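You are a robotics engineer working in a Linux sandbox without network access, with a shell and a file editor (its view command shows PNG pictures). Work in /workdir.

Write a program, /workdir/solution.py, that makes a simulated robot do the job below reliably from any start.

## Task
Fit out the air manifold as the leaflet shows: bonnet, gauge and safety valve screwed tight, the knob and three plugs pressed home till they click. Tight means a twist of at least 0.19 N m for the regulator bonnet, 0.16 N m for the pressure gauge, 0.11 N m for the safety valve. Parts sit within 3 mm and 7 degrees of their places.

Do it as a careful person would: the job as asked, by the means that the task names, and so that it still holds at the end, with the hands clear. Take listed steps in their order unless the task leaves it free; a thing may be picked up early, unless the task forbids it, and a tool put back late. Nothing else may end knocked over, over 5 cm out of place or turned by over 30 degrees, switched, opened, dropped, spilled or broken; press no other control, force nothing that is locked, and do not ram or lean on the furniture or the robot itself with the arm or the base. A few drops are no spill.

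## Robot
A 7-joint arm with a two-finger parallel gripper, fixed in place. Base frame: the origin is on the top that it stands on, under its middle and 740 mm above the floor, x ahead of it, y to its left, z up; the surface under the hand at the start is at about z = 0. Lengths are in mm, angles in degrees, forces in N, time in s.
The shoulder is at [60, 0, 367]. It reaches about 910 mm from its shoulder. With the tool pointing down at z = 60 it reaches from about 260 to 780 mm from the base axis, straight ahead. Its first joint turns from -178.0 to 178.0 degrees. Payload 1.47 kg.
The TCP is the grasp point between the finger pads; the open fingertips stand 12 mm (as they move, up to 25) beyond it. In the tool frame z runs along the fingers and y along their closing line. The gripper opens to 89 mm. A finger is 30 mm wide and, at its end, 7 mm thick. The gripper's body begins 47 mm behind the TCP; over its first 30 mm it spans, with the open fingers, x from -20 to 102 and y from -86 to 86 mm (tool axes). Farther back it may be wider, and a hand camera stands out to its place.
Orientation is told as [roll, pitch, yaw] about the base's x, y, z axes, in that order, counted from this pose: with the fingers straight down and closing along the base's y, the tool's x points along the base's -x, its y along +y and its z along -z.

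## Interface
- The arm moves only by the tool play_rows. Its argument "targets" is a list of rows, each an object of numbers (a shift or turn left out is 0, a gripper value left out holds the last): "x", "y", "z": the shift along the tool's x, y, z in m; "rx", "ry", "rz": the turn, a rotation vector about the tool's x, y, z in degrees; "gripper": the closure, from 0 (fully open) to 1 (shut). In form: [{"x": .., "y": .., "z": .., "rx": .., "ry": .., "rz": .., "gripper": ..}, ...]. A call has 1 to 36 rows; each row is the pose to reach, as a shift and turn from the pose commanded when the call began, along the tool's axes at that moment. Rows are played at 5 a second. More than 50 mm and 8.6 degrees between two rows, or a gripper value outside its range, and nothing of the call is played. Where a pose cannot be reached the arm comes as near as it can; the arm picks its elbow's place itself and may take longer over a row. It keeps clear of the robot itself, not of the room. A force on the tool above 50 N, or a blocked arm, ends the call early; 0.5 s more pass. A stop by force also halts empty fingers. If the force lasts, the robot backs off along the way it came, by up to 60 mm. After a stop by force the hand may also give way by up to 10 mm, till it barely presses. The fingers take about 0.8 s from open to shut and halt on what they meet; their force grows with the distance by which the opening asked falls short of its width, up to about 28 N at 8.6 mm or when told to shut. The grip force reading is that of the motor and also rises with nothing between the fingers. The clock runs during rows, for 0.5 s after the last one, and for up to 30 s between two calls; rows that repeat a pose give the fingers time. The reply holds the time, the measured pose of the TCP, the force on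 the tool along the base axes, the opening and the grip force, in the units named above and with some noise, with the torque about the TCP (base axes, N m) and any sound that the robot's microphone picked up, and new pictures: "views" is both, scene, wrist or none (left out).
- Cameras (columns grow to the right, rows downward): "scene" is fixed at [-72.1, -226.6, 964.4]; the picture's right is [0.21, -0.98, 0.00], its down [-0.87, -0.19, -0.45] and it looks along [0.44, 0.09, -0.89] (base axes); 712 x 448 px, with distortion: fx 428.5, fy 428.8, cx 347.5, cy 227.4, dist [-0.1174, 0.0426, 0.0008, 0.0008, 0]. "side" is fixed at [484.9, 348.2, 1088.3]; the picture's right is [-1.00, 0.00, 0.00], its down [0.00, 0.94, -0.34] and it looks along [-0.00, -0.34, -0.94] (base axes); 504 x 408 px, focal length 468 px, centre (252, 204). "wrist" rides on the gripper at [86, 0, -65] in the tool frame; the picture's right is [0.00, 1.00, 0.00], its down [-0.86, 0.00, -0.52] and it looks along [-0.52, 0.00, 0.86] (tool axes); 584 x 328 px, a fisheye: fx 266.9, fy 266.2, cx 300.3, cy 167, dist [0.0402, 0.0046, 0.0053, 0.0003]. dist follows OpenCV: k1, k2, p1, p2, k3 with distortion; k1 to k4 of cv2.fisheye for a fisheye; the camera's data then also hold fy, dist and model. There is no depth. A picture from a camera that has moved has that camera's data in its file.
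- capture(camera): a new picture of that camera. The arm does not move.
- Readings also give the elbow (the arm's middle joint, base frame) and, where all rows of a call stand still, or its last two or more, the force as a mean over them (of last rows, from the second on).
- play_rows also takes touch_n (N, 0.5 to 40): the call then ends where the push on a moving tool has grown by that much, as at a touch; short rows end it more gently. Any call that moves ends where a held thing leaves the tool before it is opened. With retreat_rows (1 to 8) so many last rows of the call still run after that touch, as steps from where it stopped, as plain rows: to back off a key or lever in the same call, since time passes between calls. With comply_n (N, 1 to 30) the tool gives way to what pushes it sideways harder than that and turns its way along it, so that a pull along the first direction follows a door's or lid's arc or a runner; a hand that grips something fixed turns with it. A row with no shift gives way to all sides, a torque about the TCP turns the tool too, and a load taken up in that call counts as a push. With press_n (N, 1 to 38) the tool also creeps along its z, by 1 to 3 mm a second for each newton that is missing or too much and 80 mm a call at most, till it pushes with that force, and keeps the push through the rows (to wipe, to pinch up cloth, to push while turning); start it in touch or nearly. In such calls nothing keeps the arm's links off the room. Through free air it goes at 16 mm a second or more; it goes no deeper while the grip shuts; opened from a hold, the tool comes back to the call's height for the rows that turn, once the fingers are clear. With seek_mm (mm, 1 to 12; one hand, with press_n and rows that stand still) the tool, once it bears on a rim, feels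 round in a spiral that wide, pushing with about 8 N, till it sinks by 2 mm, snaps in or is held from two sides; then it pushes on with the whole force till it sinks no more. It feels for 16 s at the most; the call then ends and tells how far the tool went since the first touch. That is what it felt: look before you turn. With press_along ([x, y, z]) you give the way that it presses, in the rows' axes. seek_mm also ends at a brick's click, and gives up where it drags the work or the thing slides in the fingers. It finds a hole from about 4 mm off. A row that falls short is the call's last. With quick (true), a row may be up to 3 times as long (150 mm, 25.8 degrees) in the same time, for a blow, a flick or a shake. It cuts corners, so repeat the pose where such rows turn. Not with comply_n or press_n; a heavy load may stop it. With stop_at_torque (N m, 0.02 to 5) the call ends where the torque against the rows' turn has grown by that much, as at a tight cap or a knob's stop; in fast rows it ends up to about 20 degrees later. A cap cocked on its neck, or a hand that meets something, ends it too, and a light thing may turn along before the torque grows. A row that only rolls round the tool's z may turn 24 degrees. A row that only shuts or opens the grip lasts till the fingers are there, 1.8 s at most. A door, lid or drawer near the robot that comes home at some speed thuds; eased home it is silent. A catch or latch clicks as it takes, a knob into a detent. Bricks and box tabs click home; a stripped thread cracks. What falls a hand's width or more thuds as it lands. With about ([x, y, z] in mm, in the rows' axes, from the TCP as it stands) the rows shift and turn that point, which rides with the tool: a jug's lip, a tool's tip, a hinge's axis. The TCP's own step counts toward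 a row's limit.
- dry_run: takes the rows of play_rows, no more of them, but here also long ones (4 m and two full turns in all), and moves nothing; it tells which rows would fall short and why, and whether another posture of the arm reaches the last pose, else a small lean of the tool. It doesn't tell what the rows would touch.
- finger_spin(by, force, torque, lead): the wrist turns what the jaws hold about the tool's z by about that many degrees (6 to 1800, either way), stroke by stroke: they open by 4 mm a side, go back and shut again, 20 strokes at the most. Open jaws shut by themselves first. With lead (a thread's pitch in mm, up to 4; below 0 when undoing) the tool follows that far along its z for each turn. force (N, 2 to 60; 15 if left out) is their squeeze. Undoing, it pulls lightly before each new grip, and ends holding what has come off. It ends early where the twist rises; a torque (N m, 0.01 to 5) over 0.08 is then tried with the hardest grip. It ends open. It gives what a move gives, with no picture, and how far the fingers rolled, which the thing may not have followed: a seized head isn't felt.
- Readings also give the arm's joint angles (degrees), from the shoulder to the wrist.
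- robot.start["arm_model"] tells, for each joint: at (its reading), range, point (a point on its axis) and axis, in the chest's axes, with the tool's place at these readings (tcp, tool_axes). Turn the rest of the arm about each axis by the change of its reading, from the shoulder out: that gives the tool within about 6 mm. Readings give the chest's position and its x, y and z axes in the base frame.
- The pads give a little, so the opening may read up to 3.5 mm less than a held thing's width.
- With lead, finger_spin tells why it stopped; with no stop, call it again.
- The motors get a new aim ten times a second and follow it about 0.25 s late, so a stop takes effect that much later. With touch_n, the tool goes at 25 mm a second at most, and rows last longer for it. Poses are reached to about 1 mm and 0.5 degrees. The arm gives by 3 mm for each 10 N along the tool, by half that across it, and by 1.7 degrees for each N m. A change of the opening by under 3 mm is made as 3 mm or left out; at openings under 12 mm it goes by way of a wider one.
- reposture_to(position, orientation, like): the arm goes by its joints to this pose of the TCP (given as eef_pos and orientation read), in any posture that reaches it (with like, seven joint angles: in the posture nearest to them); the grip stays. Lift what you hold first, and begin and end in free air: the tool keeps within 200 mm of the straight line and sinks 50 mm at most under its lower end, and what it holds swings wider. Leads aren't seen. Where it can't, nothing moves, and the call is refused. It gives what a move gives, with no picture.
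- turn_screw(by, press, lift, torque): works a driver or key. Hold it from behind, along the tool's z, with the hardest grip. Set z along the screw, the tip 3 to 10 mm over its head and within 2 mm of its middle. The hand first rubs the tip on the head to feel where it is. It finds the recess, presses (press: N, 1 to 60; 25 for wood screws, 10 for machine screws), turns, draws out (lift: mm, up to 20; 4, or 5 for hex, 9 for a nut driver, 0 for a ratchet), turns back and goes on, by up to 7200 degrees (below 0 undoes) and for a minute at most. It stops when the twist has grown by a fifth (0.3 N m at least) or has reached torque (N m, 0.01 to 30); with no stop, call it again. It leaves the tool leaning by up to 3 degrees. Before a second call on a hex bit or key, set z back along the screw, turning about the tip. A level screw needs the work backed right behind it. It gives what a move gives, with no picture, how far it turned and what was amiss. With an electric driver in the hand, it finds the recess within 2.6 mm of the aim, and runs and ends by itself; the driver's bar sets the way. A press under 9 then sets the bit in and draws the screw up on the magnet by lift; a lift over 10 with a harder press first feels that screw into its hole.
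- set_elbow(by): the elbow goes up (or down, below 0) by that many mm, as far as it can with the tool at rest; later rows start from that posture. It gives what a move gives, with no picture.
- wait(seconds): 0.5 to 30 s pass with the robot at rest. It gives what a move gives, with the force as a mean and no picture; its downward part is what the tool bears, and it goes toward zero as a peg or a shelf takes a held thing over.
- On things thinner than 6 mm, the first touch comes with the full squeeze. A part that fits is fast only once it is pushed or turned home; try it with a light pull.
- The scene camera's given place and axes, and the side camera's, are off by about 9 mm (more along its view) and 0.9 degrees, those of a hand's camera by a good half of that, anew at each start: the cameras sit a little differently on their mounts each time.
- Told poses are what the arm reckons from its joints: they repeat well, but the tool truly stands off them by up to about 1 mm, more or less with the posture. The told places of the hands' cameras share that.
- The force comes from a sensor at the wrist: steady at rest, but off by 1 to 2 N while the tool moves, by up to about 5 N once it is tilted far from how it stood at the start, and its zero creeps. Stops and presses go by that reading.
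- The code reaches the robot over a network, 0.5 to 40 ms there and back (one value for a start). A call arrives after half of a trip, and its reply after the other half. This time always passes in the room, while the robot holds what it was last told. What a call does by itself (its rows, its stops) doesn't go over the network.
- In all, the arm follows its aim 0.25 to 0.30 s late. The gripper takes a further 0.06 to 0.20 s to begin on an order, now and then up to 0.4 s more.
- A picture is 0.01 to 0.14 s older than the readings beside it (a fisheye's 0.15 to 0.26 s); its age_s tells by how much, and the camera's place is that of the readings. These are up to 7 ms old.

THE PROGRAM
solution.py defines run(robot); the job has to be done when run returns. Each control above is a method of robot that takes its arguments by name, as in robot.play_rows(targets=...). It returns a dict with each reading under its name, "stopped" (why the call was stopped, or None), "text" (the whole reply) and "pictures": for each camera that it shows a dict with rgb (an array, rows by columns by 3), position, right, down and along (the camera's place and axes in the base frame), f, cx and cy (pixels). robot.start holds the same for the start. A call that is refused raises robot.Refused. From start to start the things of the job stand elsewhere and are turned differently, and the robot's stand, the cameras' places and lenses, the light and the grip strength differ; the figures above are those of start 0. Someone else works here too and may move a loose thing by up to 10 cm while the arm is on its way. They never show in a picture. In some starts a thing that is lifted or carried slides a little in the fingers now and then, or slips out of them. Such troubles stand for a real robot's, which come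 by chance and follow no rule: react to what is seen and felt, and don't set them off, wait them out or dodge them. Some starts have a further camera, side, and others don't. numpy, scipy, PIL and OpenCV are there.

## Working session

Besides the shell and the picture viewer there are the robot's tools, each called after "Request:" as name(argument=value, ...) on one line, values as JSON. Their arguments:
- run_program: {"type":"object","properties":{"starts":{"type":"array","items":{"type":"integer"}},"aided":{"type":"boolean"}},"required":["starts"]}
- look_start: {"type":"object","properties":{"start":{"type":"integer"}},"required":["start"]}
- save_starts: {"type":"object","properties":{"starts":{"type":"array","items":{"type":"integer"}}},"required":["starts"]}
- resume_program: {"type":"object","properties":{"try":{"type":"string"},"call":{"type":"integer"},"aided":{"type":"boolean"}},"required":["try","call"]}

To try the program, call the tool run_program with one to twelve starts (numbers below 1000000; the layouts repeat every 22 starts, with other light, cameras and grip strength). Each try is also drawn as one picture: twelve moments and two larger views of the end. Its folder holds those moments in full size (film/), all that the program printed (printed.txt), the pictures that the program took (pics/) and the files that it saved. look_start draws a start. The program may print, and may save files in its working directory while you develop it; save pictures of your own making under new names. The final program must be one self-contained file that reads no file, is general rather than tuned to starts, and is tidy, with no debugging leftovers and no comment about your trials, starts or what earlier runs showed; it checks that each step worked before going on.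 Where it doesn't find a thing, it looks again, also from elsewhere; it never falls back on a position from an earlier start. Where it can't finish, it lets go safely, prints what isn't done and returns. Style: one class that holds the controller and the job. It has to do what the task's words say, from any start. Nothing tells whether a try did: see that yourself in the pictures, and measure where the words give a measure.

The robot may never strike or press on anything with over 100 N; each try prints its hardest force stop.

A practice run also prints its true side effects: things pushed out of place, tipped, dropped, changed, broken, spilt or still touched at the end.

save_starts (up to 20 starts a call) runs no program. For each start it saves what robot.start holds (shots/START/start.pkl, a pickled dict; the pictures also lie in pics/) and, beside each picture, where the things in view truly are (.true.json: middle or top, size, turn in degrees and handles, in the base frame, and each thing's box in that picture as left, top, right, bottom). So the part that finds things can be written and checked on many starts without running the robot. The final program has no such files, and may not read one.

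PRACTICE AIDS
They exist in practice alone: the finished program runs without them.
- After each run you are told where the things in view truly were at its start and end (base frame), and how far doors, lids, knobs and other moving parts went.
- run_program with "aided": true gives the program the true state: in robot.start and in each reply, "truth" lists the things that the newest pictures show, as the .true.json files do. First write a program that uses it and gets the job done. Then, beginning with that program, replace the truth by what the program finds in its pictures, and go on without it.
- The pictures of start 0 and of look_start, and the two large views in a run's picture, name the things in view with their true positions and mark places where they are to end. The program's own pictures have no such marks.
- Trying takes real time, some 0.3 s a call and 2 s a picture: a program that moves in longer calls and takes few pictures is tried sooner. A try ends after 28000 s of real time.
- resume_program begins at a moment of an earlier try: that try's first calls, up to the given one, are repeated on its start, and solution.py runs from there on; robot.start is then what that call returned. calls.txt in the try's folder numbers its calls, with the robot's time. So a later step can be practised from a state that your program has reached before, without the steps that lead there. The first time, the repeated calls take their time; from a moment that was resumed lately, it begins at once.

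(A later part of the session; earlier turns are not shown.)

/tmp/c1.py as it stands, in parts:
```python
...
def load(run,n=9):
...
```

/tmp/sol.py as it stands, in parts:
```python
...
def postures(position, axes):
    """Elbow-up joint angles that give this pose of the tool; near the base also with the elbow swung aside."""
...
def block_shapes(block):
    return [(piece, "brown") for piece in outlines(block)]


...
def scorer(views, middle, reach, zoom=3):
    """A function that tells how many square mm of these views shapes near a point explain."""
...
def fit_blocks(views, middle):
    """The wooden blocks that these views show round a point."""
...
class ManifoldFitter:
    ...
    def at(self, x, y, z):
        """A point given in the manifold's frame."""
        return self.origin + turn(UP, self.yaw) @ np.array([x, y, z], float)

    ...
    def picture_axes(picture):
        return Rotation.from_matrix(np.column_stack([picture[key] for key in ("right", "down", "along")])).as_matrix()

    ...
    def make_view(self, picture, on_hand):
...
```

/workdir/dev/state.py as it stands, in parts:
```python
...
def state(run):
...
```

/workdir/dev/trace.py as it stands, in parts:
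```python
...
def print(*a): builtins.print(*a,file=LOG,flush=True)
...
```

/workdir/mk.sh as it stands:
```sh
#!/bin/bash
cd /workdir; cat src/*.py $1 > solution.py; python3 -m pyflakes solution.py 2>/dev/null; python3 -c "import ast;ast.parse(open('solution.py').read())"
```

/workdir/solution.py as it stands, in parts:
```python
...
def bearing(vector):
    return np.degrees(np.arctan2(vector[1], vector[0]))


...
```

```bash
cd /workdir; cat src/h_job.py; for f in dev/rep.sh dev/mkresume.py dev/state.py dev/trace.py dev/fake.py dev/vis.py dev/sub.py; do echo "## $f"; cat $f; done
```

```text
    # ------------------------------------------------------------------------------ the job

    def make_room(self, part):
        """Takes a loose neighbour away from a part, or else pushes the part into the open."""
        def distance(other):
            return np.linalg.norm(other.middle - part.middle)

        for guess in sorted((other for other in self.loose if 0 < distance(other) < 65), key=distance):
            other = self.inspect(guess)
            plan = other and self.plan(other, None, 100)
            if plan:
                self.take(other, *plan[:2])
                self.put_down(plan[2])
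                return
        self.push_out(self.part_near(part) or part)

    def pick_up(self, part, place=None, patience=100):
        """Takes a part and returns where it is to go; where no grip fits, it makes room for the next attempt."""
        plan = self.plan(part, place, patience)
        if not plan:
            self.make_room(part)
            raise RuntimeError(f"no grip fitted the {part.kind} where it lay")
        grip, pick, drop = plan
        self.take(part, grip, pick)
        return drop

    def carry(self, part, x, patience=100):
        """Takes a part and puts it in its place, or down on the bench where it needs a new grip."""
        drop = self.pick_up(part, self.at(x, 0, 0), patience)
        if not drop.final:
            return self.put_down(drop)
        try:
            self.put_in(drop)
        finally:
            self.fitted.append(standing(part.kind, self.at(x, 0, FEET[part.kind][2])))

    def bring(self, kind, x):
        """Finds a part and gets it into its place."""
        for count in range(1, 7):
            self.carry(self.find(kind, self.position), x, 100 * count)
            if len(self.fitted) > self.done:
                return
        raise RuntimeError(f"the {kind} could not be stood up")

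    def secure(self, part):
        """Checks by touch that the part which was put in last is in its place, and makes it fast."""
        missed, entered, home = FEET[part.kind]
        excess = self.touch_top(part)
        if not -2.5 < excess < entered - home + 2 + (missed - entered) / 9:
            self.leave()
            self.fitted.pop()
            if abs(home + excess - missed) < 4:
                self.carry(standing(part.kind, along(part, excess)), STEPS[self.done][1])
            raise RuntimeError(f"the {part.kind} was not in its place")
        if part.kind in STACKED:
            self.touch_errors.append(excess + np.median(self.touch_errors))
        if part.kind in PRESSED:
            if not (self.press(part) or self.press(part)):
                raise RuntimeError(f"the {part.kind} does not click home")
            print(f"The {part.kind} is home, {'with' if self.clicked else 'without'} a click.")
        self.leave()
        if part.kind in TIGHT:
            twist = self.screw(part, excess)
            self.leave()
            if twist < 1.15 * TIGHT[part.kind] or abs(self.touch_top(part)) > 1.5:
                raise RuntimeError(f"the {part.kind} is not screwed tight")
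            print(f"The {part.kind} is tight at {twist:.2f} N m.")
            self.leave()
        self.done += 1

    def clear_top(self):
        """Moves parts away that have come to lie on top of the manifold."""
        for guess in [part for part in self.loose if self.floor_under(part) == BODY_TOP]:
            part = self.inspect(guess)
            if part and self.floor_under(part) == BODY_TOP:
                self.put_down(self.pick_up(part))

    def clear_sides(self):
        """Moves parts away that could not be taken once others are fitted beside them."""
        for guess in list(self.loose):
            x, y, _ = (guess.middle - self.origin) @ turn(UP, self.yaw)
            last = max(index for index, (kind, _) in enumerate(STEPS) if kind == guess.kind)
            nearer = guess.middle + 2.5 * unit(self.at(np.clip(x, 0, FITTINGS[-1]), 0, guess.middle[2]) - guess.middle)
            if last and -90 < x < 330 and abs(y) < 90 and self.hemmed_in(guess, nearer, last):
                for _ in range(3):
                    try:
                        self.put_down(self.pick_up(self.find(guess.kind, guess.middle)))
                        break
                    except RuntimeError as trouble:
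                        self.recover(trouble)

    def hemmed_in(self, part, middle, index):
        """Whether a part with its middle here could not go straight to its place after the steps before this one."""
        self.fitted = [standing(kind, self.at(x, 0, FEET[kind][2])) for kind, x in STEPS[:index]]
        seen, part.middle = part.middle, middle
        plan = self.plan(part, self.at(STEPS[index][1], 0, 0), 100)
        self.fitted, part.middle = [], seen
        return not (plan and plan[2].final)

    def free_hand(self):
        """Gets the hand clear and empty after a step has failed."""
        if self.opening < 5:
            self.hold = None
        elif not self.hold and self.reply["grip_force"] > 8:
            self.grip(self.opening + 9)
        self.leave()
        if self.hold:
            held, solids = self.hold.held, self.solids()
            part = part_at(held.kind, self.position + self.axes @ held.middle, self.axes @ held.axis)
            drops = (self.drop_for(self.hold, goal, solids) for goal in self.goals_for(part, None, solids))
            self.put_down(next(filter(None, drops), None) or self.way_back)

    def recover(self, trouble):
        """Frees the hand; the top of an open stack is to be checked again."""
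        print(f"Trying again: {trouble}.")
        for _ in range(5):
            with contextlib.suppress(RuntimeError):
                self.free_hand()
                break
        if self.hold:
            raise RuntimeError(f"the {self.hold.held.kind} could not be put down")
        self.done = min(self.done, len(self.fitted))
        if 0 < self.done == len(self.fitted) <= len(STACKED):
            self.done -= 1

    def prepare(self):
        self.find_manifold()
        self.find_leaflet()
        self.calibrate()
        self.survey()
        self.clear_sides()

    def assemble(self):
        """Works through the leaflet's steps, trying each one again where it fails."""
        failures = [0] * len(STEPS)
        while self.done < len(STEPS):
            step = self.done
            try:
                if failures[step] % 3 == 2:
                    self.survey()
                if failures[step] % 3 == 2 or not failures[step]:
                    self.clear_top()
                if step < len(self.fitted):
                    self.secure(self.fitted[step])
                else:
                    self.bring(*STEPS[step])
            except RuntimeError as trouble:
                self.recover(trouble)
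                failures[step] += 1
                if failures[step] > 11:
                    raise

    def run(self):
        try:
            self.prepare()
            self.assemble()
            print("Done: the manifold is fitted out.")
        except RuntimeError as trouble:
            print(f"Not done: {', '.join(kind for kind, _ in STEPS[self.done:])} ({trouble}).")
        with contextlib.suppress(RuntimeError):
            if self.hold:
                self.feel(self.position * [1, 1, 0], 4, 10)
                self.grip(self.opening + 12)
            self.move(self.position + 60 * UP)


def run(robot):
    ManifoldFitter(robot).run()
## dev/rep.sh
#!/bin/bash
# short report of a batch: dev/rep.sh 024
for d in $(ls -d /workdir/runs/$1_start* | sort -V); do echo "== $(basename $d) $(tail -1 $d/calls.txt)"
grep -h 'Trying\|SLID\|REFUSED\|Not done\|Traceback\|stopped in\|heard' $d/log.txt | grep -v "heard: snap\|'heard: click" | cut -c1-${2:-170} | uniq -c | head -${3:-12}; done
## dev/mkresume.py
import sys,glob,pickle,zlib,base64,subprocess
run,step=sys.argv[1],int(sys.argv[2]); d=glob.glob(f'/workdir/runs/{run}*')[0]
n,st=pickle.load(open(d+'/steps.pkl','rb'))[step]
subprocess.run(['/workdir/mk.sh','dev/trace.py '+' '.join(sys.argv[3:])])
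open('/workdir/solution.py','a').write(f"\nRESUME={base64.b64encode(zlib.compress(pickle.dumps((step,st)))).decode()!r}\n")
print(d,'call',n)
## dev/state.py
import sys,pickle,glob,os
sys.path.insert(0,'/workdir/dev')
from fake import *
def state(run):
    s=pickle.load(open(f'/workdir/runs/{run}/state.pkl','rb')); f=ManifoldFitter.__new__(ManifoldFitter)
    vars(f).update(s); f.loose=[Record(**p) for p in s['loose']]; f.fitted=[Record(**p) for p in s.get('fitted',[])]; f.hold=None; f.bad_grips=[]; f.bumps=[]; f.opening=89.
    f.views=[Record(**v) for v in s.get('views',[])]
    if not f.views:
        o=open(f'/workdir/runs/{run}/views.pkl','rb')
        while o.peek(): f.views.append(Record(**pickle.load(o)))
        for v in f.views: f.aim(v,f.mount_error)
    return f
def ready(v):
    v.hidden=hidden_pixels(v,4); v.paints=paints(v); return v
## dev/trace.py

# ---- dev tracing
import pickle, builtins, traceback, time as _t
LOG=open('log.txt','w'); np.set_printoptions(precision=1,suppress=True,linewidth=250)
def print(*a): builtins.print(*a,file=LOG,flush=True)
def _slim(v): return {k:x for k,x in vars(v).items() if k not in('tones','hidden','paints')}
def _fmt(x):
    if isinstance(x,Record):
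        if hasattr(x,'kind'): return f"<{x.kind} {x.middle} ax{np.round(x.axis*100).astype(int)} m{getattr(x,'match',0):.2f}>"
        if hasattr(x,'slant'): return f"<grip sl{x.slant} w{x.width} c{x.cost:.0f} tipH{(np.array([0,0,fingertip(x.width)])-along(x.held,0))@x.held.axis:.0f}>"
        if hasattr(x,'push'): return f'<push from {x.start} by {x.push} q{x.joints.round().astype(int)}>'
        if hasattr(x,'way'): return f"<{'final' if getattr(x,'final',0) else 'at'} {x.position} q{x.joints.round().astype(int)} op{x.opening} c{x.cost:.0f}>"
        return '<rec>'
    if isinstance(x,(tuple,list)): return '('+' '.join(map(_fmt,x))+')'
    if isinstance(x,float): return f'{x:.2f}'
    if isinstance(x,np.ndarray) and x.ndim>1: return 'R'
    return str(x)
class Spy:
    def __init__(s,r): s.r=r; s.n=0; s.start=r.start; s.Refused=r.Refused; s.truth=r.start.get('truth'); s.t=0
    def __getattr__(s,k):
        def f(**a):
            try: o=getattr(s.r,k)(**a)
            except s.Refused as e: print('   REFUSED',k,e); raise
            s.n+=1; s.t=o.get('time_s',s.t)
            if s.t>LIMIT: raise TimeoutError('LIMIT')
            if k=='capture': s.truth=o.get('truth')
            txt=o['text']; heard=[l for l in txt.split('\n') if 'heard' in l]
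            if 'press_n' in a: LOG.write('P%d%s '%(a['press_n'],o.get('force')))
            if heard or (o.get('stopped') and 'as much as was asked' not in o['stopped'] and 'amount asked' not in o['stopped']): print(f'   #{s.n} {k}',o.get('stopped'),heard,o.get('force'))
            return o
        return f
STATES={}; RESUME=None; FIRST=0; LIMIT=2200
def _state(f):
    st={k:v for k,v in vars(f).items() if k in('origin','yaw','mount_error','told_mount','side','leaflet','bounds','blocks')}
    for n in('loose','fitted'): st[n]=[{k:x for k,x in vars(p).items() if k!='views'} for p in getattr(f,n)]
    return pickle.loads(pickle.dumps(st))
class Dev(ManifoldFitter):
    def bring(s,kind,x):
        STATES.setdefault(STEPS.index((kind,x)),(s.robot.n,_state(s))); return super().bring(kind,x)
    def snap(s):
        v=super().snap(); v.truth=s.robot.truth; v.call=s.robot.n; v.held=s.hold and vars(s.hold.held)
        with open('views.pkl','ab') as o: pickle.dump(_slim(v),o)
        if s.blocks: pickle.dump(_state(s),open('state.pkl','wb'))
        return v
    def twist(s,*a,**k):
        r=super().twist(*a,**k)
        if r[0]>0: LOG.write('%.0f%s '%(r[0],'!'*r[1]))
        return r
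    def torque(s,*a):
        r=super().torque(*a); LOG.write('T%.2f '%r); return r
    def true(s,kind,p):
        T=[t for t in s.robot.truth or [] if t['name'].endswith(kind)]
        if T: t=min(T,key=lambda t:np.linalg.norm(t['centre']-p)); return f"TRUE {t['centre']} d{p-t['centre']} tilt {t['tilt']}"
        return ''
    def inspect(s,g):
        p=super().inspect(g)
        if p and s.robot.truth is not None: LOG.write(s.true(p.kind,p.middle)+' ')
        return p
    def check_hold(s):
        super().check_hold()
        if s.robot.truth is not None:
            v=s.snap(); h=s.hold.held; p=s.measured[0]+s.measured[1]@h.middle
            T=[t for t in s.robot.truth if t['name'].endswith(h.kind)]; et=np.degrees(np.arccos(np.clip((s.measured[1]@h.axis)[2],-1,1)))
            t=min(T,key=lambda t:np.linalg.norm(t['centre']-p)) if T else None
            if not t or np.linalg.norm(t['centre']-p)>2 or abs(t['tilt']-et)>2.5: print('    SLID w',s.opening,s.true(h.kind,p),'expect tilt %.0f'%et,'tool',(t['centre']-p)@s.measured[1] if t else '')
    def probe(s,p,d,k):
        r=super().probe(p,d,k); LOG.write('p%.1f '%r); return r
    def sink(s,p,*a):
        r=super().sink(p,*a)
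        if s.hold and s.hold.held.kind=='plug': LOG.write('s%.1f/'%(s.measured[0][2]-p[2]-7))
        return r
    def prepare(s):
        super().prepare()
        s.fitted=[standing(k,s.at(x,0,FEET[k][2])) for k,x in STEPS[:FIRST]]; s.done=FIRST
def _wrap(name):
    g=getattr(Dev,name)
    def f(s,*a,**k):
        n=s.robot.n
        try: r=g(s,*a,**k)
        except Exception as e: print(f'#{n} t{s.robot.t:.0f} {name}{_fmt(a)} RAISED {e!r}'); raise
        print(f'#{n}-{s.robot.n} t{s.robot.t:.0f} {name}{_fmt(a) if name not in("take","put_in","put_down","last_look") else ""} -> {_fmt(r)}'); return r
    setattr(Dev,name,f)
for _n in 'find_manifold find_leaflet calibrate survey inspect plan last_look take put_down put_in touch_top press screw bring secure hemmed_in make_room push_out plan_push'.split(): _wrap(_n)
def run(robot):
    spy=Spy(robot)
    if RESUME: spy.start={**robot.start,'pictures':spy.capture(camera='wrist')['pictures']}
    f=Dev(spy)
    try:
        if RESUME:
            import base64,zlib
            step,st=pickle.loads(zlib.decompress(base64.b64decode(RESUME))); vars(f).update(st)
            f.loose,f.fitted=[[Record(**p) for p in st[n]] for n in('loose','fitted')]
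            f.prepare=lambda:None; f.done=step
            if 'experiment' in globals(): experiment(f)
            else: f.run()
        else: f.run()
    except Exception: print(traceback.format_exc())
    finally:
        st=_state(f); pickle.dump(STATES,open('steps.pkl','wb'))
        pickle.dump(st,open('state.pkl','wb'))
        LOG.close(); builtins.print(''.join([l for l in open('log.txt') if l.startswith(('Not','Done')) or 'Error' in l and 'RAISED' not in l][-2:]),f'calls {f.robot.n} t {f.robot.t} cpu {_t.process_time():.0f} MB {__import__("resource").getrusage(0).ru_maxrss//1000}')
## dev/fake.py
from data import *
def fake(D):
    f=ManifoldFitter.__new__(ManifoldFitter)
    f.origin,f.yaw,f.mount_error,f.told_mount=D.origin,D.yaw,D.mount_error,D.told_mount
    f.leaflet,f.bounds,f.blocks,f.loose,f.fitted=[],[],[],[],[]; f.hold=None; f.bad_grips=[]; f.bumps=[]; f.opening=89.
    f.views=[v for v in D.views if v.tag in('find','high')]
    assert f.place_leaflet()
    f.blocks=fit_blocks([v for v in D.views if v.tag in('find','high','calib','survey')],f.at(122,0,0))
    return f
def world(S):
    W=pickle.load(open(f'/tmp/world{S}.pkl','rb')); f=ManifoldFitter.__new__(ManifoldFitter)
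    vars(f).update(W); f.loose=[Record(**p) for p in W['loose']]; f.fitted=[]; f.hold=None; f.bad_grips=[]; f.bumps=[]; f.opening=89.; f.views=[]
    return f
def crop(v,c,parts=(),half=40,k=3,paint=False):
    px=project(v,np.array(c,float)); s=v.focal[0]/np.linalg.norm(c-v.origin); z=k/s
    M=np.c_[np.eye(2)*z,half*k-px*z]
    im=cv2.warpAffine(paintpic(v) if paint else v.rgb[...,::-1].copy(),M,(2*half*k,)*2,flags=cv2.INTER_CUBIC)
    for p in parts:
        for pts,_ in part_shapes(p):
            cv2.polylines(im,[cv2.convexHull(np.int32((project(v,pts)*z+M[:,2])*16))],True,(255,255,0),1,cv2.LINE_AA,4)
    return im
## dev/vis.py
import numpy as np, cv2, pickle, glob
from scipy.spatial.transform import Rotation as Rot
from scipy.optimize import least_squares
from scipy.ndimage import map_coordinates
def cam(pic,d=np.zeros(6)):
    C=np.array([pic['right'],pic['down'],pic['along']],float).T
    C=Rot.from_matrix(C).as_matrix()
    return np.array(pic['position'])+C@d[:3], C@Rot.from_rotvec(np.radians(d[3:])).as_matrix()
def proj(pic,X,d=np.zeros(6)):
    o,C=cam(pic,d); Y=(X-o)@C
    r=np.hypot(Y[...,0],Y[...,1])+1e-12; k=pic.get('dist',np.zeros(5))
    if pic.get('model')=='fisheye':
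        t=np.arctan2(r,Y[...,2]); s=t*(1+k[0]*t**2+k[1]*t**4+k[2]*t**6+k[3]*t**8)/r
    else:
        t=(r/Y[...,2])**2; s=(1+k[0]*t+k[1]*t*t)/Y[...,2]
    return np.stack([Y[...,0]*s*pic['f']+pic['cx'],Y[...,1]*s*pic.get('fy',pic['f'])+pic['cy']],-1)
def ray(pic,uv,d=np.zeros(6)):
    o,C=cam(pic,d); uv=np.array(uv,float); k=pic.get('dist',np.zeros(5))
    x=(uv[...,0]-pic['cx'])/pic['f']; y=(uv[...,1]-pic['cy'])/pic.get('fy',pic['f']); r=np.hypot(x,y)+1e-12; t=r.copy()
    if pic.get('model')=='fisheye':
        for _ in range(10): t=r/(1+k[0]*t**2+k[1]*t**4+k[2]*t**6+k[3]*t**8)
    else:
        for _ in range(10): t=r/(1+k[0]*t**2+k[1]*t**4)
        t=np.arctan(t)
    return o,np.stack([np.sin(t)*x/r,np.sin(t)*y/r,np.cos(t)],-1)@C.T
def onz(pic,uv,z,d=np.zeros(6)):
    o,v=ray(pic,uv,d); return o+v*((z-o[2])/v[...,2])[...,None]
def tri(pics,uvs,d=np.zeros(6)):
    A=np.zeros((3,3));b=np.zeros(3)
    for p,uv in zip(pics,uvs):
        o,v=ray(p,uv,d); M=np.eye(3)-np.outer(v,v); A+=M; b+=M@o
    return np.linalg.solve(A,b)
def load(pat):
    fs=sorted(glob.glob(pat),key=lambda f:int(f.split('_')[-1][:-4]))
    return [pickle.load(open(f,'rb'))['pic'] for f in fs]
np.set_printoptions(precision=2,suppress=True,linewidth=200)
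def rect(pic,c,u,v,d,half=(30,30),k=8,grid=5):
    a,b=np.meshgrid(np.arange(-half[0],half[0],1/k),-np.arange(-half[1],half[1],1/k))
    uv=proj(pic,np.array(c,float)+a[...,None]*np.array(u,float)+b[...,None]*np.array(v,float),d).astype(np.float32)
    im=cv2.remap(pic['rgb'][...,::-1].copy(),uv[...,0],uv[...,1],cv2.INTER_CUBIC)
    im=(255*(im/255.)**.7).astype(np.uint8)
    if grid:
        for x in range(-half[0],half[0]):
            for y in range(-half[1],half[1]):
                if x%grid==0 and y%grid==0: cv2.circle(im,(int((x+half[0])*k),int((y+half[1])*k)),2 if x%(2*grid)==0 and y%(2*grid)==0 else 1,(255,255,0) if x and y else (255,0,255),-1)
    return im
CIRC=[(0,45,16.4),(0,45,6.8),(70,33,6.8),(130,33,6.8),(175,61.3,11.2),(215,61.3,11.2),(255,61.3,11.2)]
def calib(P,boss,ang):
    G=[cv2.GaussianBlur(p['rgb'].astype(np.float32),(0,0),.6) for p in P]
    a=np.linspace(0,2*np.pi,48,endpoint=False); ring=np.c_[np.cos(a),np.sin(a),0*a]
    x=np.r_[np.zeros(6),boss,0,ang]
    def pts(x,i):
        s,z,r=CIRC[i]; return x[6:9]+[s*np.cos(np.radians(x[9])),s*np.sin(np.radians(x[9])),z]+r*ring
    def res(x): return np.concatenate([((proj(P[k],pts(x,i),x[:6])-m)*n).sum(1)[ok] for k,i,ok,m,n in M]+[x[:3]/5,x[3:6]])
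    for w in (12,10,8,5,3,2,1.5):
        M=[]
        for k,p in enumerate(P):
            for i in range(len(CIRC)):
                if w>4 and i==1: continue
                uv=proj(p,pts(x,i),x[:6]); t=np.roll(uv,-1,0)-np.roll(uv,1,0); n=np.c_[t[:,1],-t[:,0]]; n/=np.linalg.norm(n,axis=1)[:,None]
                if uv[:,0].min()<60 or uv[:,0].max()>520 or uv[:,1].min()<6 or uv[:,1].max()>(320 if 230<uv[:,0].mean()<400 else 200): continue
                s=np.arange(-w-.5,w+.51,.25); q=uv[:,None]+n[:,None]*s[None,:,None]
                I=np.stack([map_coordinates(G[k][...,c],[q[...,1],q[...,0]],order=1) for c in range(3)],-1)
                g=np.linalg.norm(I[:,4:]-I[:,:-4],axis=-1)*np.exp(-.5*(s[2:-2]/w)**2); j=g.argmax(1); ok=(g.max(1)>10)&(j>0)&(j<g.shape[1]-1)
                M.append((k,i,ok,uv+n*s[2:-2][j][:,None],n))
        r=least_squares(res,x,loss='cauchy',f_scale=w/5); x=r.x
    print(x,np.median(np.abs(r.fun)))
    return x
## dev/sub.py
def sub(p,*pairs):
    p='/workdir/'+p; s=open(p).read()
    for a,b in pairs:
        assert s.count(a)==1,(p,a,s.count(a)); s=s.replace(a,b)
    open(p,'w').write(s)
def cut(p,a,b,new):
    p='/workdir/'+p; s=open(p).read(); i=s.index(a); j=s.index(b,i) if b else len(s)
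    open(p,'w').write(s[:i]+new+s[j:])
```

```bash
cd /workdir; ls runs/050_start1061/pics | grep png | tail -70 | tr '\n' ' '; cat runs/050_start1061/pics/949_wrist.json; python3 - <<'E'
import cv2,glob,json,numpy as np
fs=sorted(glob.glob('runs/050_start1061/pics/*_wrist.png'),key=lambda f:int(f.split('/')[-1].split('_')[0]))
sel=[]
for f in fs[-60:]:
    j=json.load(open(f[:-3]+'json')); p=np.array(j['position'])
    if np.linalg.norm(p-[434,-29,11])<190: sel.append(f); print(f,p)
ims=[cv2.imread(f) for f in sel[:12]]
while len(ims)%3: ims.append(ims[0]*0)
cv2.imwrite('/tmp/m.png',np.vstack([np.hstack(ims[i:i+3]) for i in range(0,len(ims),3)]))
E
cat > dev/first7.py <<'E'
FIRST=7; LIMIT=330
E
./mk.sh "dev/trace.py dev/first7.py"
```

```text
397_wrist.png 414_wrist.png 417_wrist.png 422_wrist.png 496_wrist.png 499_wrist.png 503_wrist.png 530_wrist.png 533_wrist.png 537_wrist.png 681_wrist.png 684_wrist.png 688_wrist.png 695_wrist.png 700_wrist.png 706_wrist.png 713_wrist.png 716_wrist.png 720_wrist.png 723_wrist.png 727_wrist.png 730_wrist.png 733_wrist.png 736_wrist.png 740_wrist.png 747_wrist.png 752_wrist.png 759_wrist.png 765_wrist.png 768_wrist.png 772_wrist.png 779_wrist.png 782_wrist.png 786_wrist.png 790_wrist.png 794_wrist.png 797_wrist.png 801_wrist.png 804_wrist.png 809_wrist.png 816_wrist.png 819_wrist.png 826_wrist.png 833_wrist.png 837_wrist.png 843_wrist.png 850_wrist.png 854_wrist.png 858_wrist.png 861_wrist.png 865_wrist.png 868_wrist.png 871_wrist.png 874_wrist.png 881_wrist.png 887_wrist.png 891_wrist.png 897_wrist.png 903_wrist.png 907_wrist.png 914_wrist.png 921_wrist.png 925_wrist.png 929_wrist.png 932_wrist.png 936_wrist.png 939_wrist.png 942_wrist.png 945_wrist.png 949_wrist.png {"position": [454.0, -79.3, 177.5], "right": [-0.9126, -0.4089, -0.0007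], "down": [-0.4013, 0.8954, 0.1932], "along": [-0.0784, 0.1766, -0.9812], "f": 266.9, "cx": 300.3, "cy": 167.0, "fy": 266.2, "dist": [0.0402, 0.0046, 0.0053, 0.0003], "model": "fisheye", "age_s": 0.197}runs/050_start1061/pics/688_wrist.png [425.2 -37.  196.1]
runs/050_start1061/pics/706_wrist.png [423.8 -39.6 196.6]
runs/050_start1061/pics/740_wrist.png [494.6 -90.  148.3]
runs/050_start1061/pics/759_wrist.png [499.3  37.4 143.1]
runs/050_start1061/pics/772_wrist.png [511.2 -64.6 148.5]
runs/050_start1061/pics/809_wrist.png [ 468.2 -108.4  147.6]
runs/050_start1061/pics/826_wrist.png [371.7  31.8 148.1]
runs/050_start1061/pics/843_wrist.png [ 350.7 -110.    96.2]
runs/050_start1061/pics/881_wrist.png [397.5  49.6 147.8]
runs/050_start1061/pics/897_wrist.png [353.8   5.3 148.3]
runs/050_start1061/pics/914_wrist.png [378.9 -83.7 161.5]
runs/050_start1061/pics/949_wrist.png [454.  -79.3 177.5]
```

View /tmp/m.png

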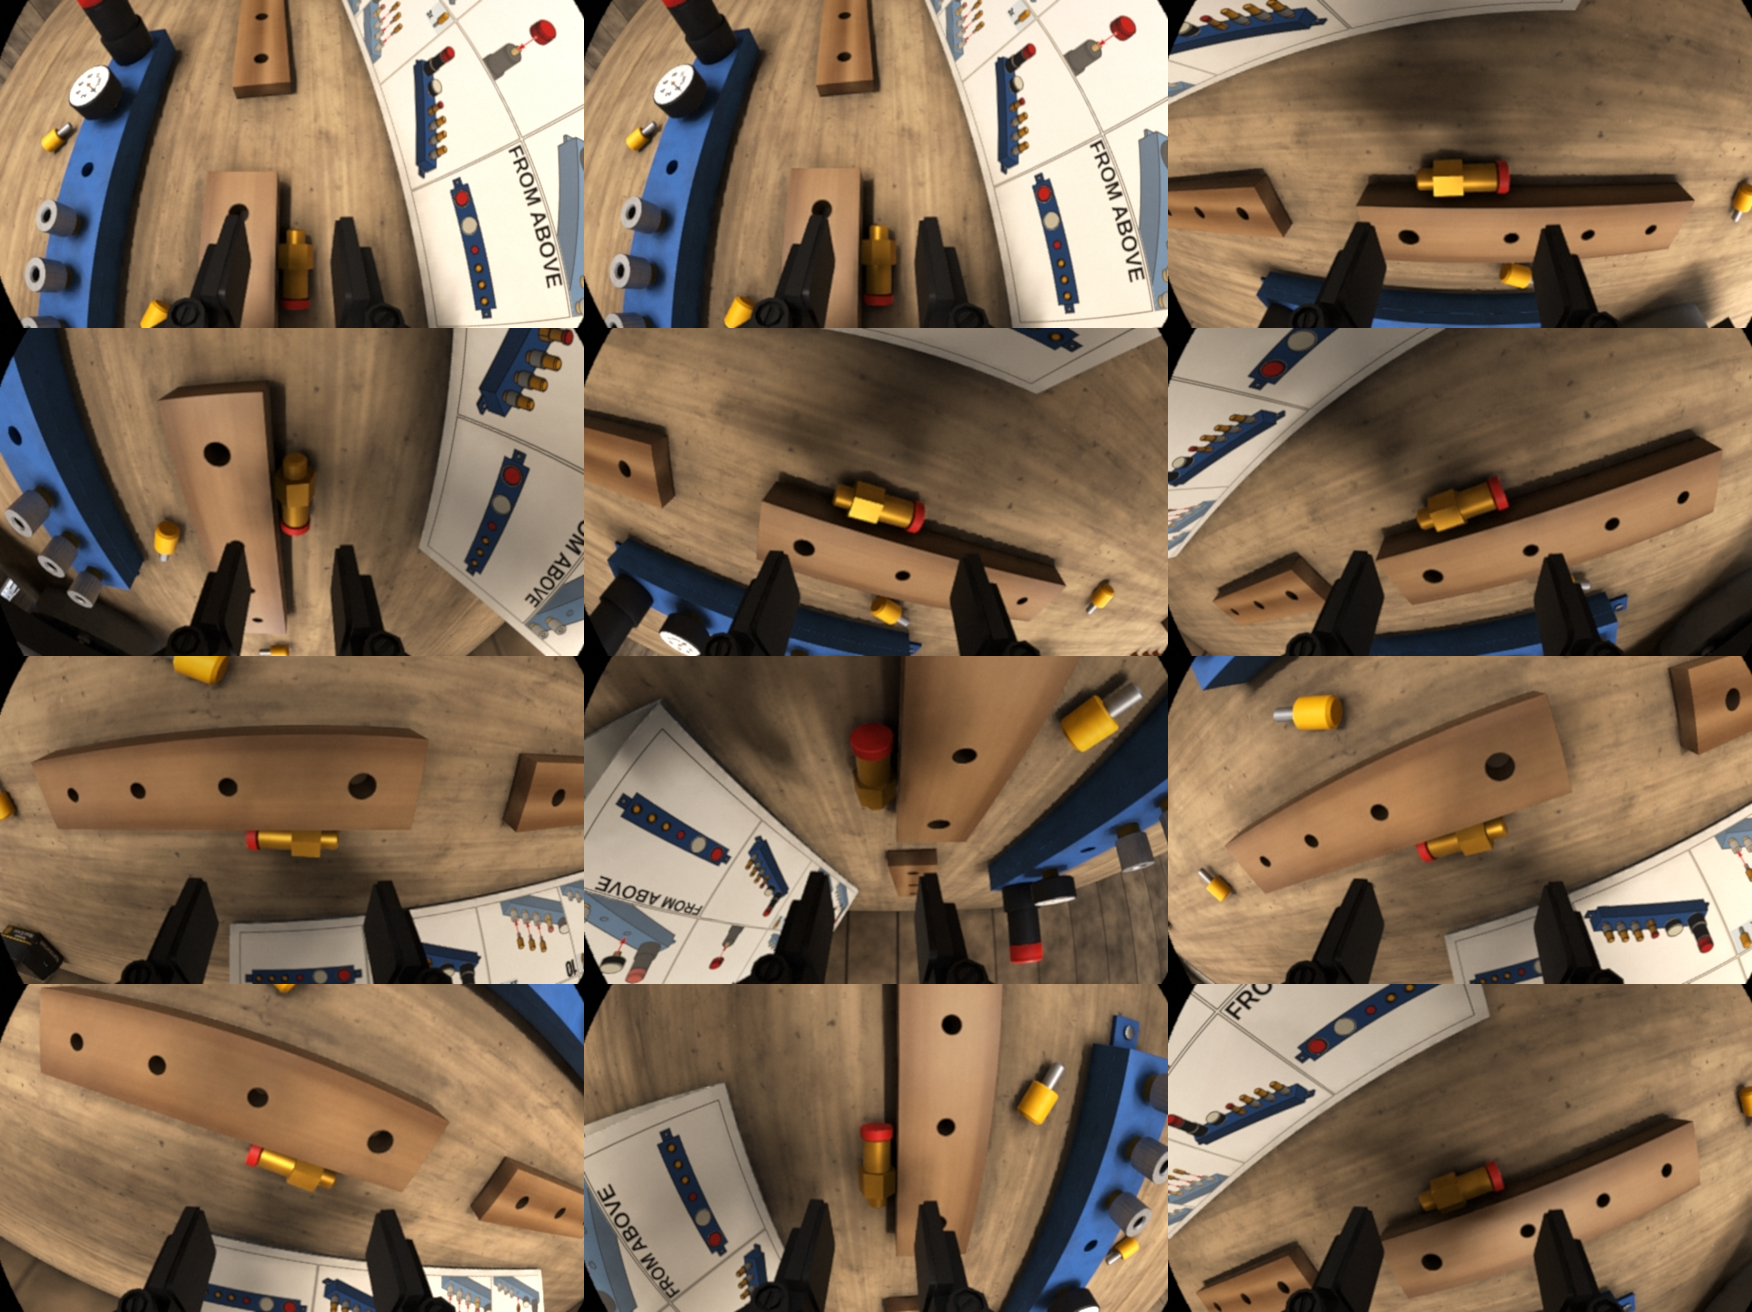

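Request:
run_program(starts=[1061], aided=true)

```text
start 1061: the program ran to its end; ended at 330 s after 231 calls; force stops 0; side effects: none; picture: runs/051_start1061/film.png
truly, at the start (base frame, mm): valve poppet middle [390.0, 64.0, 18.0], turned -46.0 degrees; nylon piston middle [600.0, 340.0, 13.0], turned -164.0 degrees; coil spring middle [690.0, 362.0, 14.0], turned 41.0 degrees; spring seat middle [597.0, 96.0, 9.0], turned -164.0 degrees; regulator bonnet middle [518.0, 261.0, 21.0], turned -120.0 degrees; regulator knob middle [259.0, 205.0, 10.0], turned -72.0 degrees; pressure gauge middle [414.0, 381.0, 21.0], turned 158.0 degrees; safety valve middle [434.0, -29.0, 11.0], turned -71.0 degrees; blanking plug middle [327.0, 229.0, 9.0], turned -4.0 degrees; blanking plug middle [326.0, 6.0, 9.0], turned -161.0 degrees; blanking plug middle [227.0, -192.0, 9.0], turned 57.0 degrees; leaflet middle [667.0, -29.0, 133.0], turned -128.0 degrees; drilled block middle [578.0, 174.0, 9.0], turned -130.0 degrees; plug block middle [371.0, -40.0, 12.0], turned -134.0 degrees
truly, at the end (base frame, mm): valve poppet middle [390.0, 64.0, 18.0], turned -46.0 degrees; nylon piston middle [600.0, 340.0, 13.0], turned -164.0 degrees; coil spring middle [690.0, 362.0, 14.0], turned 41.0 degrees; spring seat middle [597.0, 96.0, 9.0], turned -164.0 degrees; regulator bonnet middle [266.0, 364.0, 42.0], turned 165.0 degrees; regulator knob middle [259.0, 205.0, 10.0], turned -72.0 degrees; pressure gauge middle [414.0, 381.0, 21.0], turned 158.0 degrees; safety valve middle [357.0, 131.0, 51.0], turned -129.0 degrees; blanking plug middle [327.0, 229.0, 9.0], turned -4.0 degrees; blanking plug middle [326.0, 6.0, 9.0], turned -161.0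 degrees; blanking plug middle [227.0, -192.0, 9.0], turned 57.0 degrees; plug block middle [371.0, -40.0, 12.0], turned -134.0 degrees; drilled block middle [578.0, 174.0, 9.0], turned -130.0 degrees; leaflet middle [667.0, -29.0, 133.0], turned -128.0 degrees
    if s.t>LIMIT: raise TimeoutError('LIMIT')
TimeoutError: LIMIT
 calls 231 t 330.1 cpu 36 MB 337
```

```bash
cd /workdir; ./mk.sh; cmp solution.py /tmp/sol_049.py && echo restored; cut -c1-330 runs/051_start1061/log.txt | head -60; python3 - <<'E'
import sys; sys.path.insert(0,'dev')
from state import *
f=state('051_start1061')
print(f.origin,f.yaw,f.mount_error)
for b in f.blocks: print(b[:6], bearing(b[7:].reshape(3,3)[:,0]))
for t in f.views[-1].truth or []: print(t)
E
sed -n 1,20p dev/data.py; sed -n 655,700p runs/050_start1061/calls.txt | tr '\n' ';'
```

```text
restored
#0-5 t6 find_manifold() -> None
#5-14 t17 find_leaflet() -> None
#14-41 t52 calibrate() -> None
#41-60 t74 survey() -> None
#60-60 t74 plan(<plug [324.6   8.3   9. ] ax[94 33  0] m0.86> [268.4  42.7  -0.4] 100) -> (<grip sl60 w18 c23 tipH27> <at [343.5  15.   31.1] q[  7  17   0 141  -8  52  -6] op27 c22> <final [279.5  23.5  90.2] q[ -25   18    0  143   31   76 -169] op32 c119>)
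#60-60 t74 hemmed_in(<plug [326.3   6.5   9. ] ax[94 33  0] m0.86> [324.6   8.3   9. ] 10) -> False
#60-60 t74 plan(<bonnet [516.6 261.   21.5] ax[-51 -86  -9] m0.88> [449.4 222.3  -0.4] 100) -> (<grip sl-110 w38 c15 tipH54> <at [514.2 257.   36.9] q[ 32  38   0 101  -8  54 -22] op52 c9> <at [270.1 362.1  36.9] q[ 64  19   0 137 -32  29 -57] op52 c29>)
#60-60 t74 hemmed_in(<bonnet [518.8 262.2  21.5] ax[-51 -86  -9] m0.88> [516.6 261.   21.5] 4) -> True
TRUE [518.0, 261.0, 21.0] d[0.2 0.3 0.5] tilt 95 #60-68 t96 inspect(<bonnet [518.8 262.2  21.5] ax[-51 -86  -9] m0.88>) -> <bonnet [518.2 261.3  21.5] ax[-51 -85  -9] m0.85>
#68-68 t96 plan(<bonnet [518.2 261.3  21.5] ax[-51 -85  -9] m0.85> None 100) -> (<grip sl60 w38 c34 tipH46> <at [513.2 244.   37.2] q[ 21  29   0 125  82  32  70] op52 c9> <at [250.8 373.3  58. ] q[ 87  36   0 118 -53  74 156] op52 c65>)
#72-74 t107 last_look -> ([0.2 0.5 0. ] R)
#68-81 t116 take -> None
#81-91 t133 put_down -> None
TRUE [434.0, -29.0, 11.0] d[-1.1 -0.3  0.5] tilt 94 #91-99 t144 inspect(<valve [432.4 -28.8  11.5] ax[-70 -71  -7] m0.79>) -> <valve [432.9 -29.3  11.5] ax[-70 -71  -7] m0.92>
#99-99 t144 plan(<valve [432.9 -29.3  11.5] ax[-70 -71  -7] m0.92> [357.2 130.7  -0.4] 100) -> (<grip slNone w53.0 c45 tipH27> <at [439.9 -36.4  24.1] q[  -5   16    0  147    0   17 -141] op62.0 c44> <at [509.7  26.7  24.1] q[  3  24   0 133   0  24  18] op67.0 c56>)
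#102-104 t155 last_look -> ([ 0.3 -0.   0. ] R)
#99-111 t165 take -> None
#111-120 t180 put_down -> None
TRUE [519.0, 25.0, 11.0] d[-0.  -1.2  0.5] tilt 94 #120-126 t186 inspect(<valve [519.4  24.1  11.5] ax[25 97 -7] m1.00>) -> <valve [519.   23.8  11.5] ax[25 96 -7] m0.80>
#126-126 t186 plan(<valve [519.   23.8  11.5] ax[25 96 -7] m0.80> [357.2 130.7  -0.4] 200) -> (<grip sl-40 w23.0 c37 tipH16> <at [521.6  33.7  28.6] q[ 23  47   0  98 -41  78 153] op37.0 c13> <final [348.3 146.2  64.7] q[ 47  12   0 148 -54  49 -26] op37.0 c27>)
#130-132 t196 last_look -> ([ 0.1 -0.   0. ] R)
#126-139 t205 take -> None
p4.2 p4.0 p3.5 p3.9 p-0.2 #139-162 t236 put_in -> None
#91-162 t236 bring(valve 130) -> None
#162-168 t245 touch_top(<valve [357.2 130.7  49.6] ax[  0   0 100] m0.00>) -> 6.15
T0.00 120 120 120 120 120 120 120 120 120 120 37 83 #169 t330 screw(<valve [357.2 130.7  49.6] ax[  0   0 100] m0.00> 6.15) RAISED TimeoutError('LIMIT')
#162 t330 secure(<valve [357.2 130.7  49.6] ax[  0   0 100] m0.00>) RAISED TimeoutError('LIMIT')
Traceback (most recent call last):
  File "solution.py", line 1994, in run
    else: f.run()
          ~~~~~^^
  File "solution.py", line 1886, in run
    self.assemble()
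    ~~~~~~~~~~~~~^^
  File "solution.py", line 1874, in assemble
    self.secure(self.fitted[step])
    ~~~~~~~~~~~^^^^^^^^^^^^^^^^^^^
  File "solution.py", line 1977, in f
    try: r=g(s,*a,**k)
           ~^^^^^^^^^^
  File "solution.py", line 1793, in secure
    twist = self.screw(part, excess)
  File "solution.py", line 1977, in f
    try: r=g(s,*a,**k)
           ~^^^^^^^^^^
  File "solution.py", line 1726, in screw
    self.move(lowest + max(0, needed) / 360 * PITCH * UP)
    ~~~~~~~~~^^^^^^^^^^^^^^^^^^^^^^^^^^^^^^^^^^^^^^^^^^^^
  File "solution.py", line 887, in move
    stopped = self.play(poses[first:first + 36], opening)
  File "solution.py", line 855, in play
    return self.send(rows, *poses[-1], **options)
           ~~~~~~~~~^^^^^^^^^^^^^^^^^^^^^^^^^^^^^
  File "solution.py", line 860, in send
    stopped = self.read(self.robot.play_rows(targets=rows, **options))["stopped"] or ""
                        ~~~~~~~~~~~~~~~~~~~~^^^^^^^^^^^^^^^^^^^^^^^^^
  File "solution.py", line 1923, in f
    if s.t>LIMIT: raise TimeoutError('LIMIT')
                  ^^^^^^^^^^^^^^^^^^^^^^^^^^^
TimeoutError: LIMIT
[449.43 222.32  -0.37] 224.78088221938276 [ 6.11 -3.57  6.71 -0.04 -0.42 -0.37]
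[373.06 -41.08  12.   115.    25.    12.  ] 45.80488334614003
[580.14 173.35   9.   100.    25.     9.  ] 50.57006705727957
{'name': 'valve poppet', 'centre': [390.0, 64.0, 18.0], 'size': [12.0, 12.0, 36.0], 'yaw': -46.0, 'tilt': 0, 'foot_top_z': [0.0, 36.0]}
{'name': 'nylon piston', 'centre': [600.0, 340.0, 13.0], 'size': [28.0, 28.0, 26.0], 'yaw': -164.0, 'tilt': 0, 'foot_top_z': [0.0, 26.0]}
{'name': 'coil spring', 'centre': [690.0, 362.0, 14.0], 'size': [20.0, 20.0, 28.0], 'yaw': 41.0, 'tilt': 0, 'foot_top_z': [0.0, 28.0]}
{'name': 'spring seat', 'centre': [597.0, 96.0, 9.0], 'size': [24.0, 24.0, 18.0], 'yaw': -164.0, 'tilt': 180, 'foot_top_z': [0.0, 18.0]}
{'name': 'regulator bonnet', 'centre': [266.0, 364.0, 42.0], 'size': [45.0, 45.0, 84.0], 'yaw': 165.0, 'tilt': 0, 'foot_top_z': [0.0, 84.0]}
{'name': 'regulator knob', 'centre': [259.0, 205.0, 10.0], 'size': [39.0, 39.0, 20.0], 'yaw': -72.0, 'tilt': 0, 'foot_top_z': [0.0, 20.0]}
{'name': 'pressure gauge', 'centre': [414.0, 381.0, 21.0], 'size': [44.0, 44.0, 41.0], 'yaw': 158.0, 'tilt': 0, 'foot_top_z': [0.0, 41.0]}
{'name': 'safety valve', 'centre': [357.0, 132.0, 105.0], 'size': [23.0, 23.0, 52.0], 'yaw': 111.0, 'tilt': 1, 'foot_top_z': [79.0, 132.0]}
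{'name': 'blanking plug', 'centre': [327.0, 229.0, 9.0], 'size': [18.0, 18.0, 39.0], 'yaw': -4.0, 'tilt': 90, 'foot_top_z': [0.0, 18.0]}
{'name': 'blanking plug', 'centre': [326.0, 6.0, 9.0], 'size': [18.0, 18.0, 39.0], 'yaw': -161.0, 'tilt': 90, 'foot_top_z': [0.0, 18.0]}
{'name': 'blanking plug', 'centre': [227.0, -192.0, 9.0], 'size': [18.0, 18.0, 39.0], 'yaw': 57.0, 'tilt': 90, 'foot_top_z': [0.0, 19.0]}
{'name': 'plug block', 'centre': [371.0, -40.0, 12.0], 'size': [230.0, 50.0, 24.0], 'yaw': -134.0, 'tilt': 0, 'foot_top_z': [0.0, 24.0]}
{'name': 'drilled block', 'centre': [578.0, 174.0, 9.0], 'size': [200.0, 50.0, 18.0], 'yaw': -130.0, 'tilt': 0, 'foot_top_z': [0.0, 18.0]}
{'name': 'leaflet', 'centre': [667.0, -29.0, 133.0], 'size': [420.0, 193.0, 265.0], 'yaw': -128.0, 'tilt': 0, 'foot_top_z': [0.0, 265.0]}
import sys,glob,pickle,time; sys.path.insert(0,'/workdir')
import numpy as np
np.set_printoptions(precision=2,suppress=True,linewidth=200)
import glob as _g
SRC=''.join(open(f).read() for f in sorted(_g.glob('/workdir/src/*.py')))
open('/tmp/sol.py','w').write(SRC); sys.path.insert(0,'/tmp')
from sol import *
FILES={int(f.split('start')[1].split('/')[0]):f for f in glob.glob('/workdir/runs/01[456]_start*/data.pkl')}
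STARTS=sorted(FILES,key=lambda s:s%22)
def dataset(S,tags=None):
    D=Record(**pickle.load(open(FILES[S],'rb'))); D.views=[Record(**v) for v in D.views]
    if tags: D.views=[v for v in D.views if tags(v.tag)]
    for v in D.views: v.hidden=hidden_pixels(v,4); v.paints=paints(v)
    for t in D.truth: t['kind']=t['name'].split()[-1]; t['c']=np.array(t['centre'])
    return D
def at(D,x,y,z): return D.origin+turn(UP,D.yaw)@np.array([x,y,z],float)
def rectify(v,c,half,k,img=None):
    g=level_grid(c,half,1/k,c[2])[::-1]; uv=project(v,g).astype(np.float32)
    return cv2.remap(v.rgb[...,::-1].copy() if img is None else img,uv[...,0],uv[...,1],cv2.INTER_LINEAR)
def sheet(ims,n,f='/tmp/o.png'):
655 1000.4 s reposture_to;656 1002.9 s reposture_to;657 1003.9 s wait;658 1003.9 s capture;659 1006.3 s reposture_to;660 1007.3 s wait;661 1007.3 s capture;662 1009.2 s reposture_to;663 1011.4 s reposture_to;664 1012.4 s wait;665 1012.4 s capture;666 1014.6 s reposture_to;667 1015.6 s wait;668 1015.7 s capture;669 1018.1 s reposture_to;670 1019.6 s reposture_to;671 1020.6 s wait;672 1020.6 s capture;673 1022.1 s reposture_to;674 1023.2 s wait;675 1023.2 s capture;676 1025.4 s reposture_to;677 1026.5 s wait;678 1026.5 s capture;679 1028.5 s reposture_to;680 1029.5 s wait;681 1029.6 s capture;682 1035.8 s reposture_to;683 1037.0 s play_rows;684 1038.0 s wait;685 1038.0 s capture;686 1039.2 s play_rows;687 1041.5 s play_rows;688 1043.0 s play_rows;689 1044.8 s reposture_to;690 1045.8 s wait;691 1045.9 s capture;692 1047.9 s reposture_to;693 1049.4 s reposture_to;694 1050.4 s reposture_to;695 1051.5 s wait;696 1051.5 s capture;697 1055.9 s play_rows;698 1057.5 s reposture_to;699 1059.4 s reposture_to;700 1061.1 s reposture_to;
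```

```bash
cd /workdir; cat > dev/replay.py <<'E'
import sys,json; sys.path.insert(0,'/workdir/dev')
from state import *
def pictures(run):
    out=[]
    for p in sorted(glob.glob(f'/workdir/runs/{run}/pics/*_wrist.png'),key=lambda f:int(f.split('/')[-1].split('_')[0])):
        j=json.load(open(p[:-3]+'json')); j['file']=p; j['n']=int(p.split('/')[-1].split('_')[0]); out.append(j)
    return out
def view_of(f,j,opening=89.):
    j=dict(j); j['rgb']=cv2.imread(j['file'])[...,::-1]; cam=f.picture_axes(j)
    axes=cam@f.told_mount[1].T; pos=np.array(j['position'])-cam@f.told_mount[0]
    q=sorted(postures(pos,axes),key=f.strain); f.joints=q[0] if q else np.array([bearing(pos),0,0,100,0,80,0]); f.measured=(pos,axes); f.opening=opening
    v=f.make_view(j,True); v.n=j['n']; return v
def show(bs): return [(b[:2].round(1).tolist(), round(bearing(b[7:].reshape(3,3)[:,0]),1)) for b in bs]
E
python3 - <<'E'
import sys; sys.path.insert(0,'dev')
from replay import *
f=state('051_start1061'); P=pictures('050_start1061'); good=f.blocks
print([(j['n'],int(j['position'][2])) for j in P])
spots=[f.at(x,f.side*y,0) for x,y in [(380, 120), (90, 120), (-200, 120), (-200, -120), (90, -120), (330, -120)]]
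def spot(j):
    o=np.array(j['position']); a=np.array(j['along']); g=o-a*o[2]/a[2]
    d=[np.linalg.norm(g-s) for s in spots]; return int(np.argmin(d)) if min(d)<15 and np.linalg.norm(g-o)>310 else None
groups=[]
for j in P:
    s=spot(j)
    if s is not None:
        if not groups or s<=groups[-1][-1][0]: groups.append([])
        groups[-1].append((s,j))
for g in groups:
    V=[view_of(f,j) for _,j in g]
    print([(s,j['n']) for s,j in g],'scores',[round(scorer(V,b[:3],150,1.5)(block_shapes(b))) for b in good], 'each',[[round(scorer([v],b[:3],150,1.5)(block_shapes(b))) for v in V] for b in good])
    if len(V)>3: print('   refit',show(fit_blocks(V,f.at(122,0,0))))
E
```

```text
[(0, 411), (6, 430), (9, 429), (13, 429), (16, 429), (20, 259), (25, 260), (30, 252), (35, 252), (41, 252), (44, 231), (49, 260), (53, 326), (56, 336), (60, 324), (63, 335), (68, 335), (72, 325), (77, 211), (82, 211), (89, 99), (110, 208), (113, 202), (119, 177), (144, 199), (147, 202), (152, 154), (175, 324), (179, 335), (183, 336), (186, 336), (191, 336), (194, 323), (198, 201), (203, 203), (206, 197), (212, 154), (229, 324), (232, 335), (237, 336), (240, 336), (244, 336), (247, 323), (257, 223), (260, 202), (267, 140), (283, 202), (287, 198), (295, 156), (317, 197), (320, 199), (327, 201), (355, 206), (358, 198), (361, 200), (367, 198), (389, 206), (393, 209), (397, 199), (414, 230), (417, 227), (422, 198), (496, 200), (499, 200), (503, 153), (530, 210), (533, 228), (537, 167), (681, 201), (684, 199), (688, 196), (695, 199), (700, 197), (706, 196), (713, 324), (716, 335), (720, 336), (723, 336), (727, 335), (730, 322), (733, 195), (736, 200), (740, 148), (747, 199), (752, 197), (759, 143), (765, 201), (768, 199), (772, 148), (779, 323), (782, 335), (786, 336), (790, 335), (794, 336), (797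, 323), (801, 195), (804, 201), (809, 147), (816, 195), (819, 201), (826, 148), (833, 202), (837, 197), (843, 96), (850, 323), (854, 336), (858, 335), (861, 335), (865, 336), (868, 323), (871, 195), (874, 201), (881, 147), (887, 200), (891, 202), (897, 148), (903, 201), (907, 197), (914, 161), (921, 323), (925, 336), (929, 336), (932, 336), (936, 335), (939, 323), (942, 196), (945, 201), (949, 177)]
[(0, 53), (1, 56), (2, 60), (3, 63), (4, 68), (5, 72)] scores [880, 2874] each [[-1453, -2324, 3404, 5093, 562, 0], [2613, 7810, 4814, 1836, 173, 0]]
   refit [([372.3, -41.9], np.float64(46.3)), ([579.7, 173.6], np.float64(51.0))]
[(0, 175), (1, 179), (2, 183), (3, 186), (4, 191), (5, 194)] scores [-418, 2892] each [[-7447, 324, -6171, 6099, 4455, 234], [5892, 8079, -5592, 4604, 4218, 154]]
   refit [([91.1, 83.2], np.float64(84.1)), ([578.7, 173.1], np.float64(50.4))]
[(0, 229), (1, 232), (2, 237), (3, 240), (4, 244), (5, 247)] scores [-365, 3005] each [[-7569, 848, -6163, 6251, 4278, 163], [5848, 8181, -5218, 4778, 4316, 124]]
   refit [([-3.5, 150.7], np.float64(134.2)), ([579.0, 173.4], np.float64(50.5))]
[(0, 713), (1, 716), (2, 720), (3, 723), (4, 727), (5, 730)] scores [-476, 2932] each [[-7415, 402, -6488, 6070, 4316, 258], [5778, 8185, -5672, 5050, 4083, 166]]
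   refit [([10.9, 165.4], np.float64(-177.3)), ([579.0, 173.1], np.float64(50.3))]
[(0, 779), (1, 782), (2, 786), (3, 790), (4, 794), (5, 797)] scores [-453, 2896] each [[-7313, 167, -6237, 6043, 4422, 198], [5843, 8319, -5764, 4627, 4215, 140]]
   refit [([99.6, 85.5], np.float64(91.2)), ([579.2, 173.5], np.float64(50.4))]
[(0, 850), (1, 854), (2, 858), (3, 861), (4, 865), (5, 868)] scores [2181, 3028] each [[9229, -489, -6235, 6130, 4260, 189], [7143, 8057, -6024, 4706, 4163, 126]]
   refit [([371.1, -41.9], np.float64(46.1)), ([578.8, 173.1], np.float64(50.3))]
[(0, 921), (1, 925), (2, 929), (3, 932), (4, 936), (5, 939)] scores [2189, 2998] each [[9248, -393, -6127, 6180, 3994, 232], [7122, 8117, -5813, 4501, 3898, 162]]
   refit [([371.5, -41.3], np.float64(46.2)), ([579.0, 173.2], np.float64(50.2))]
```

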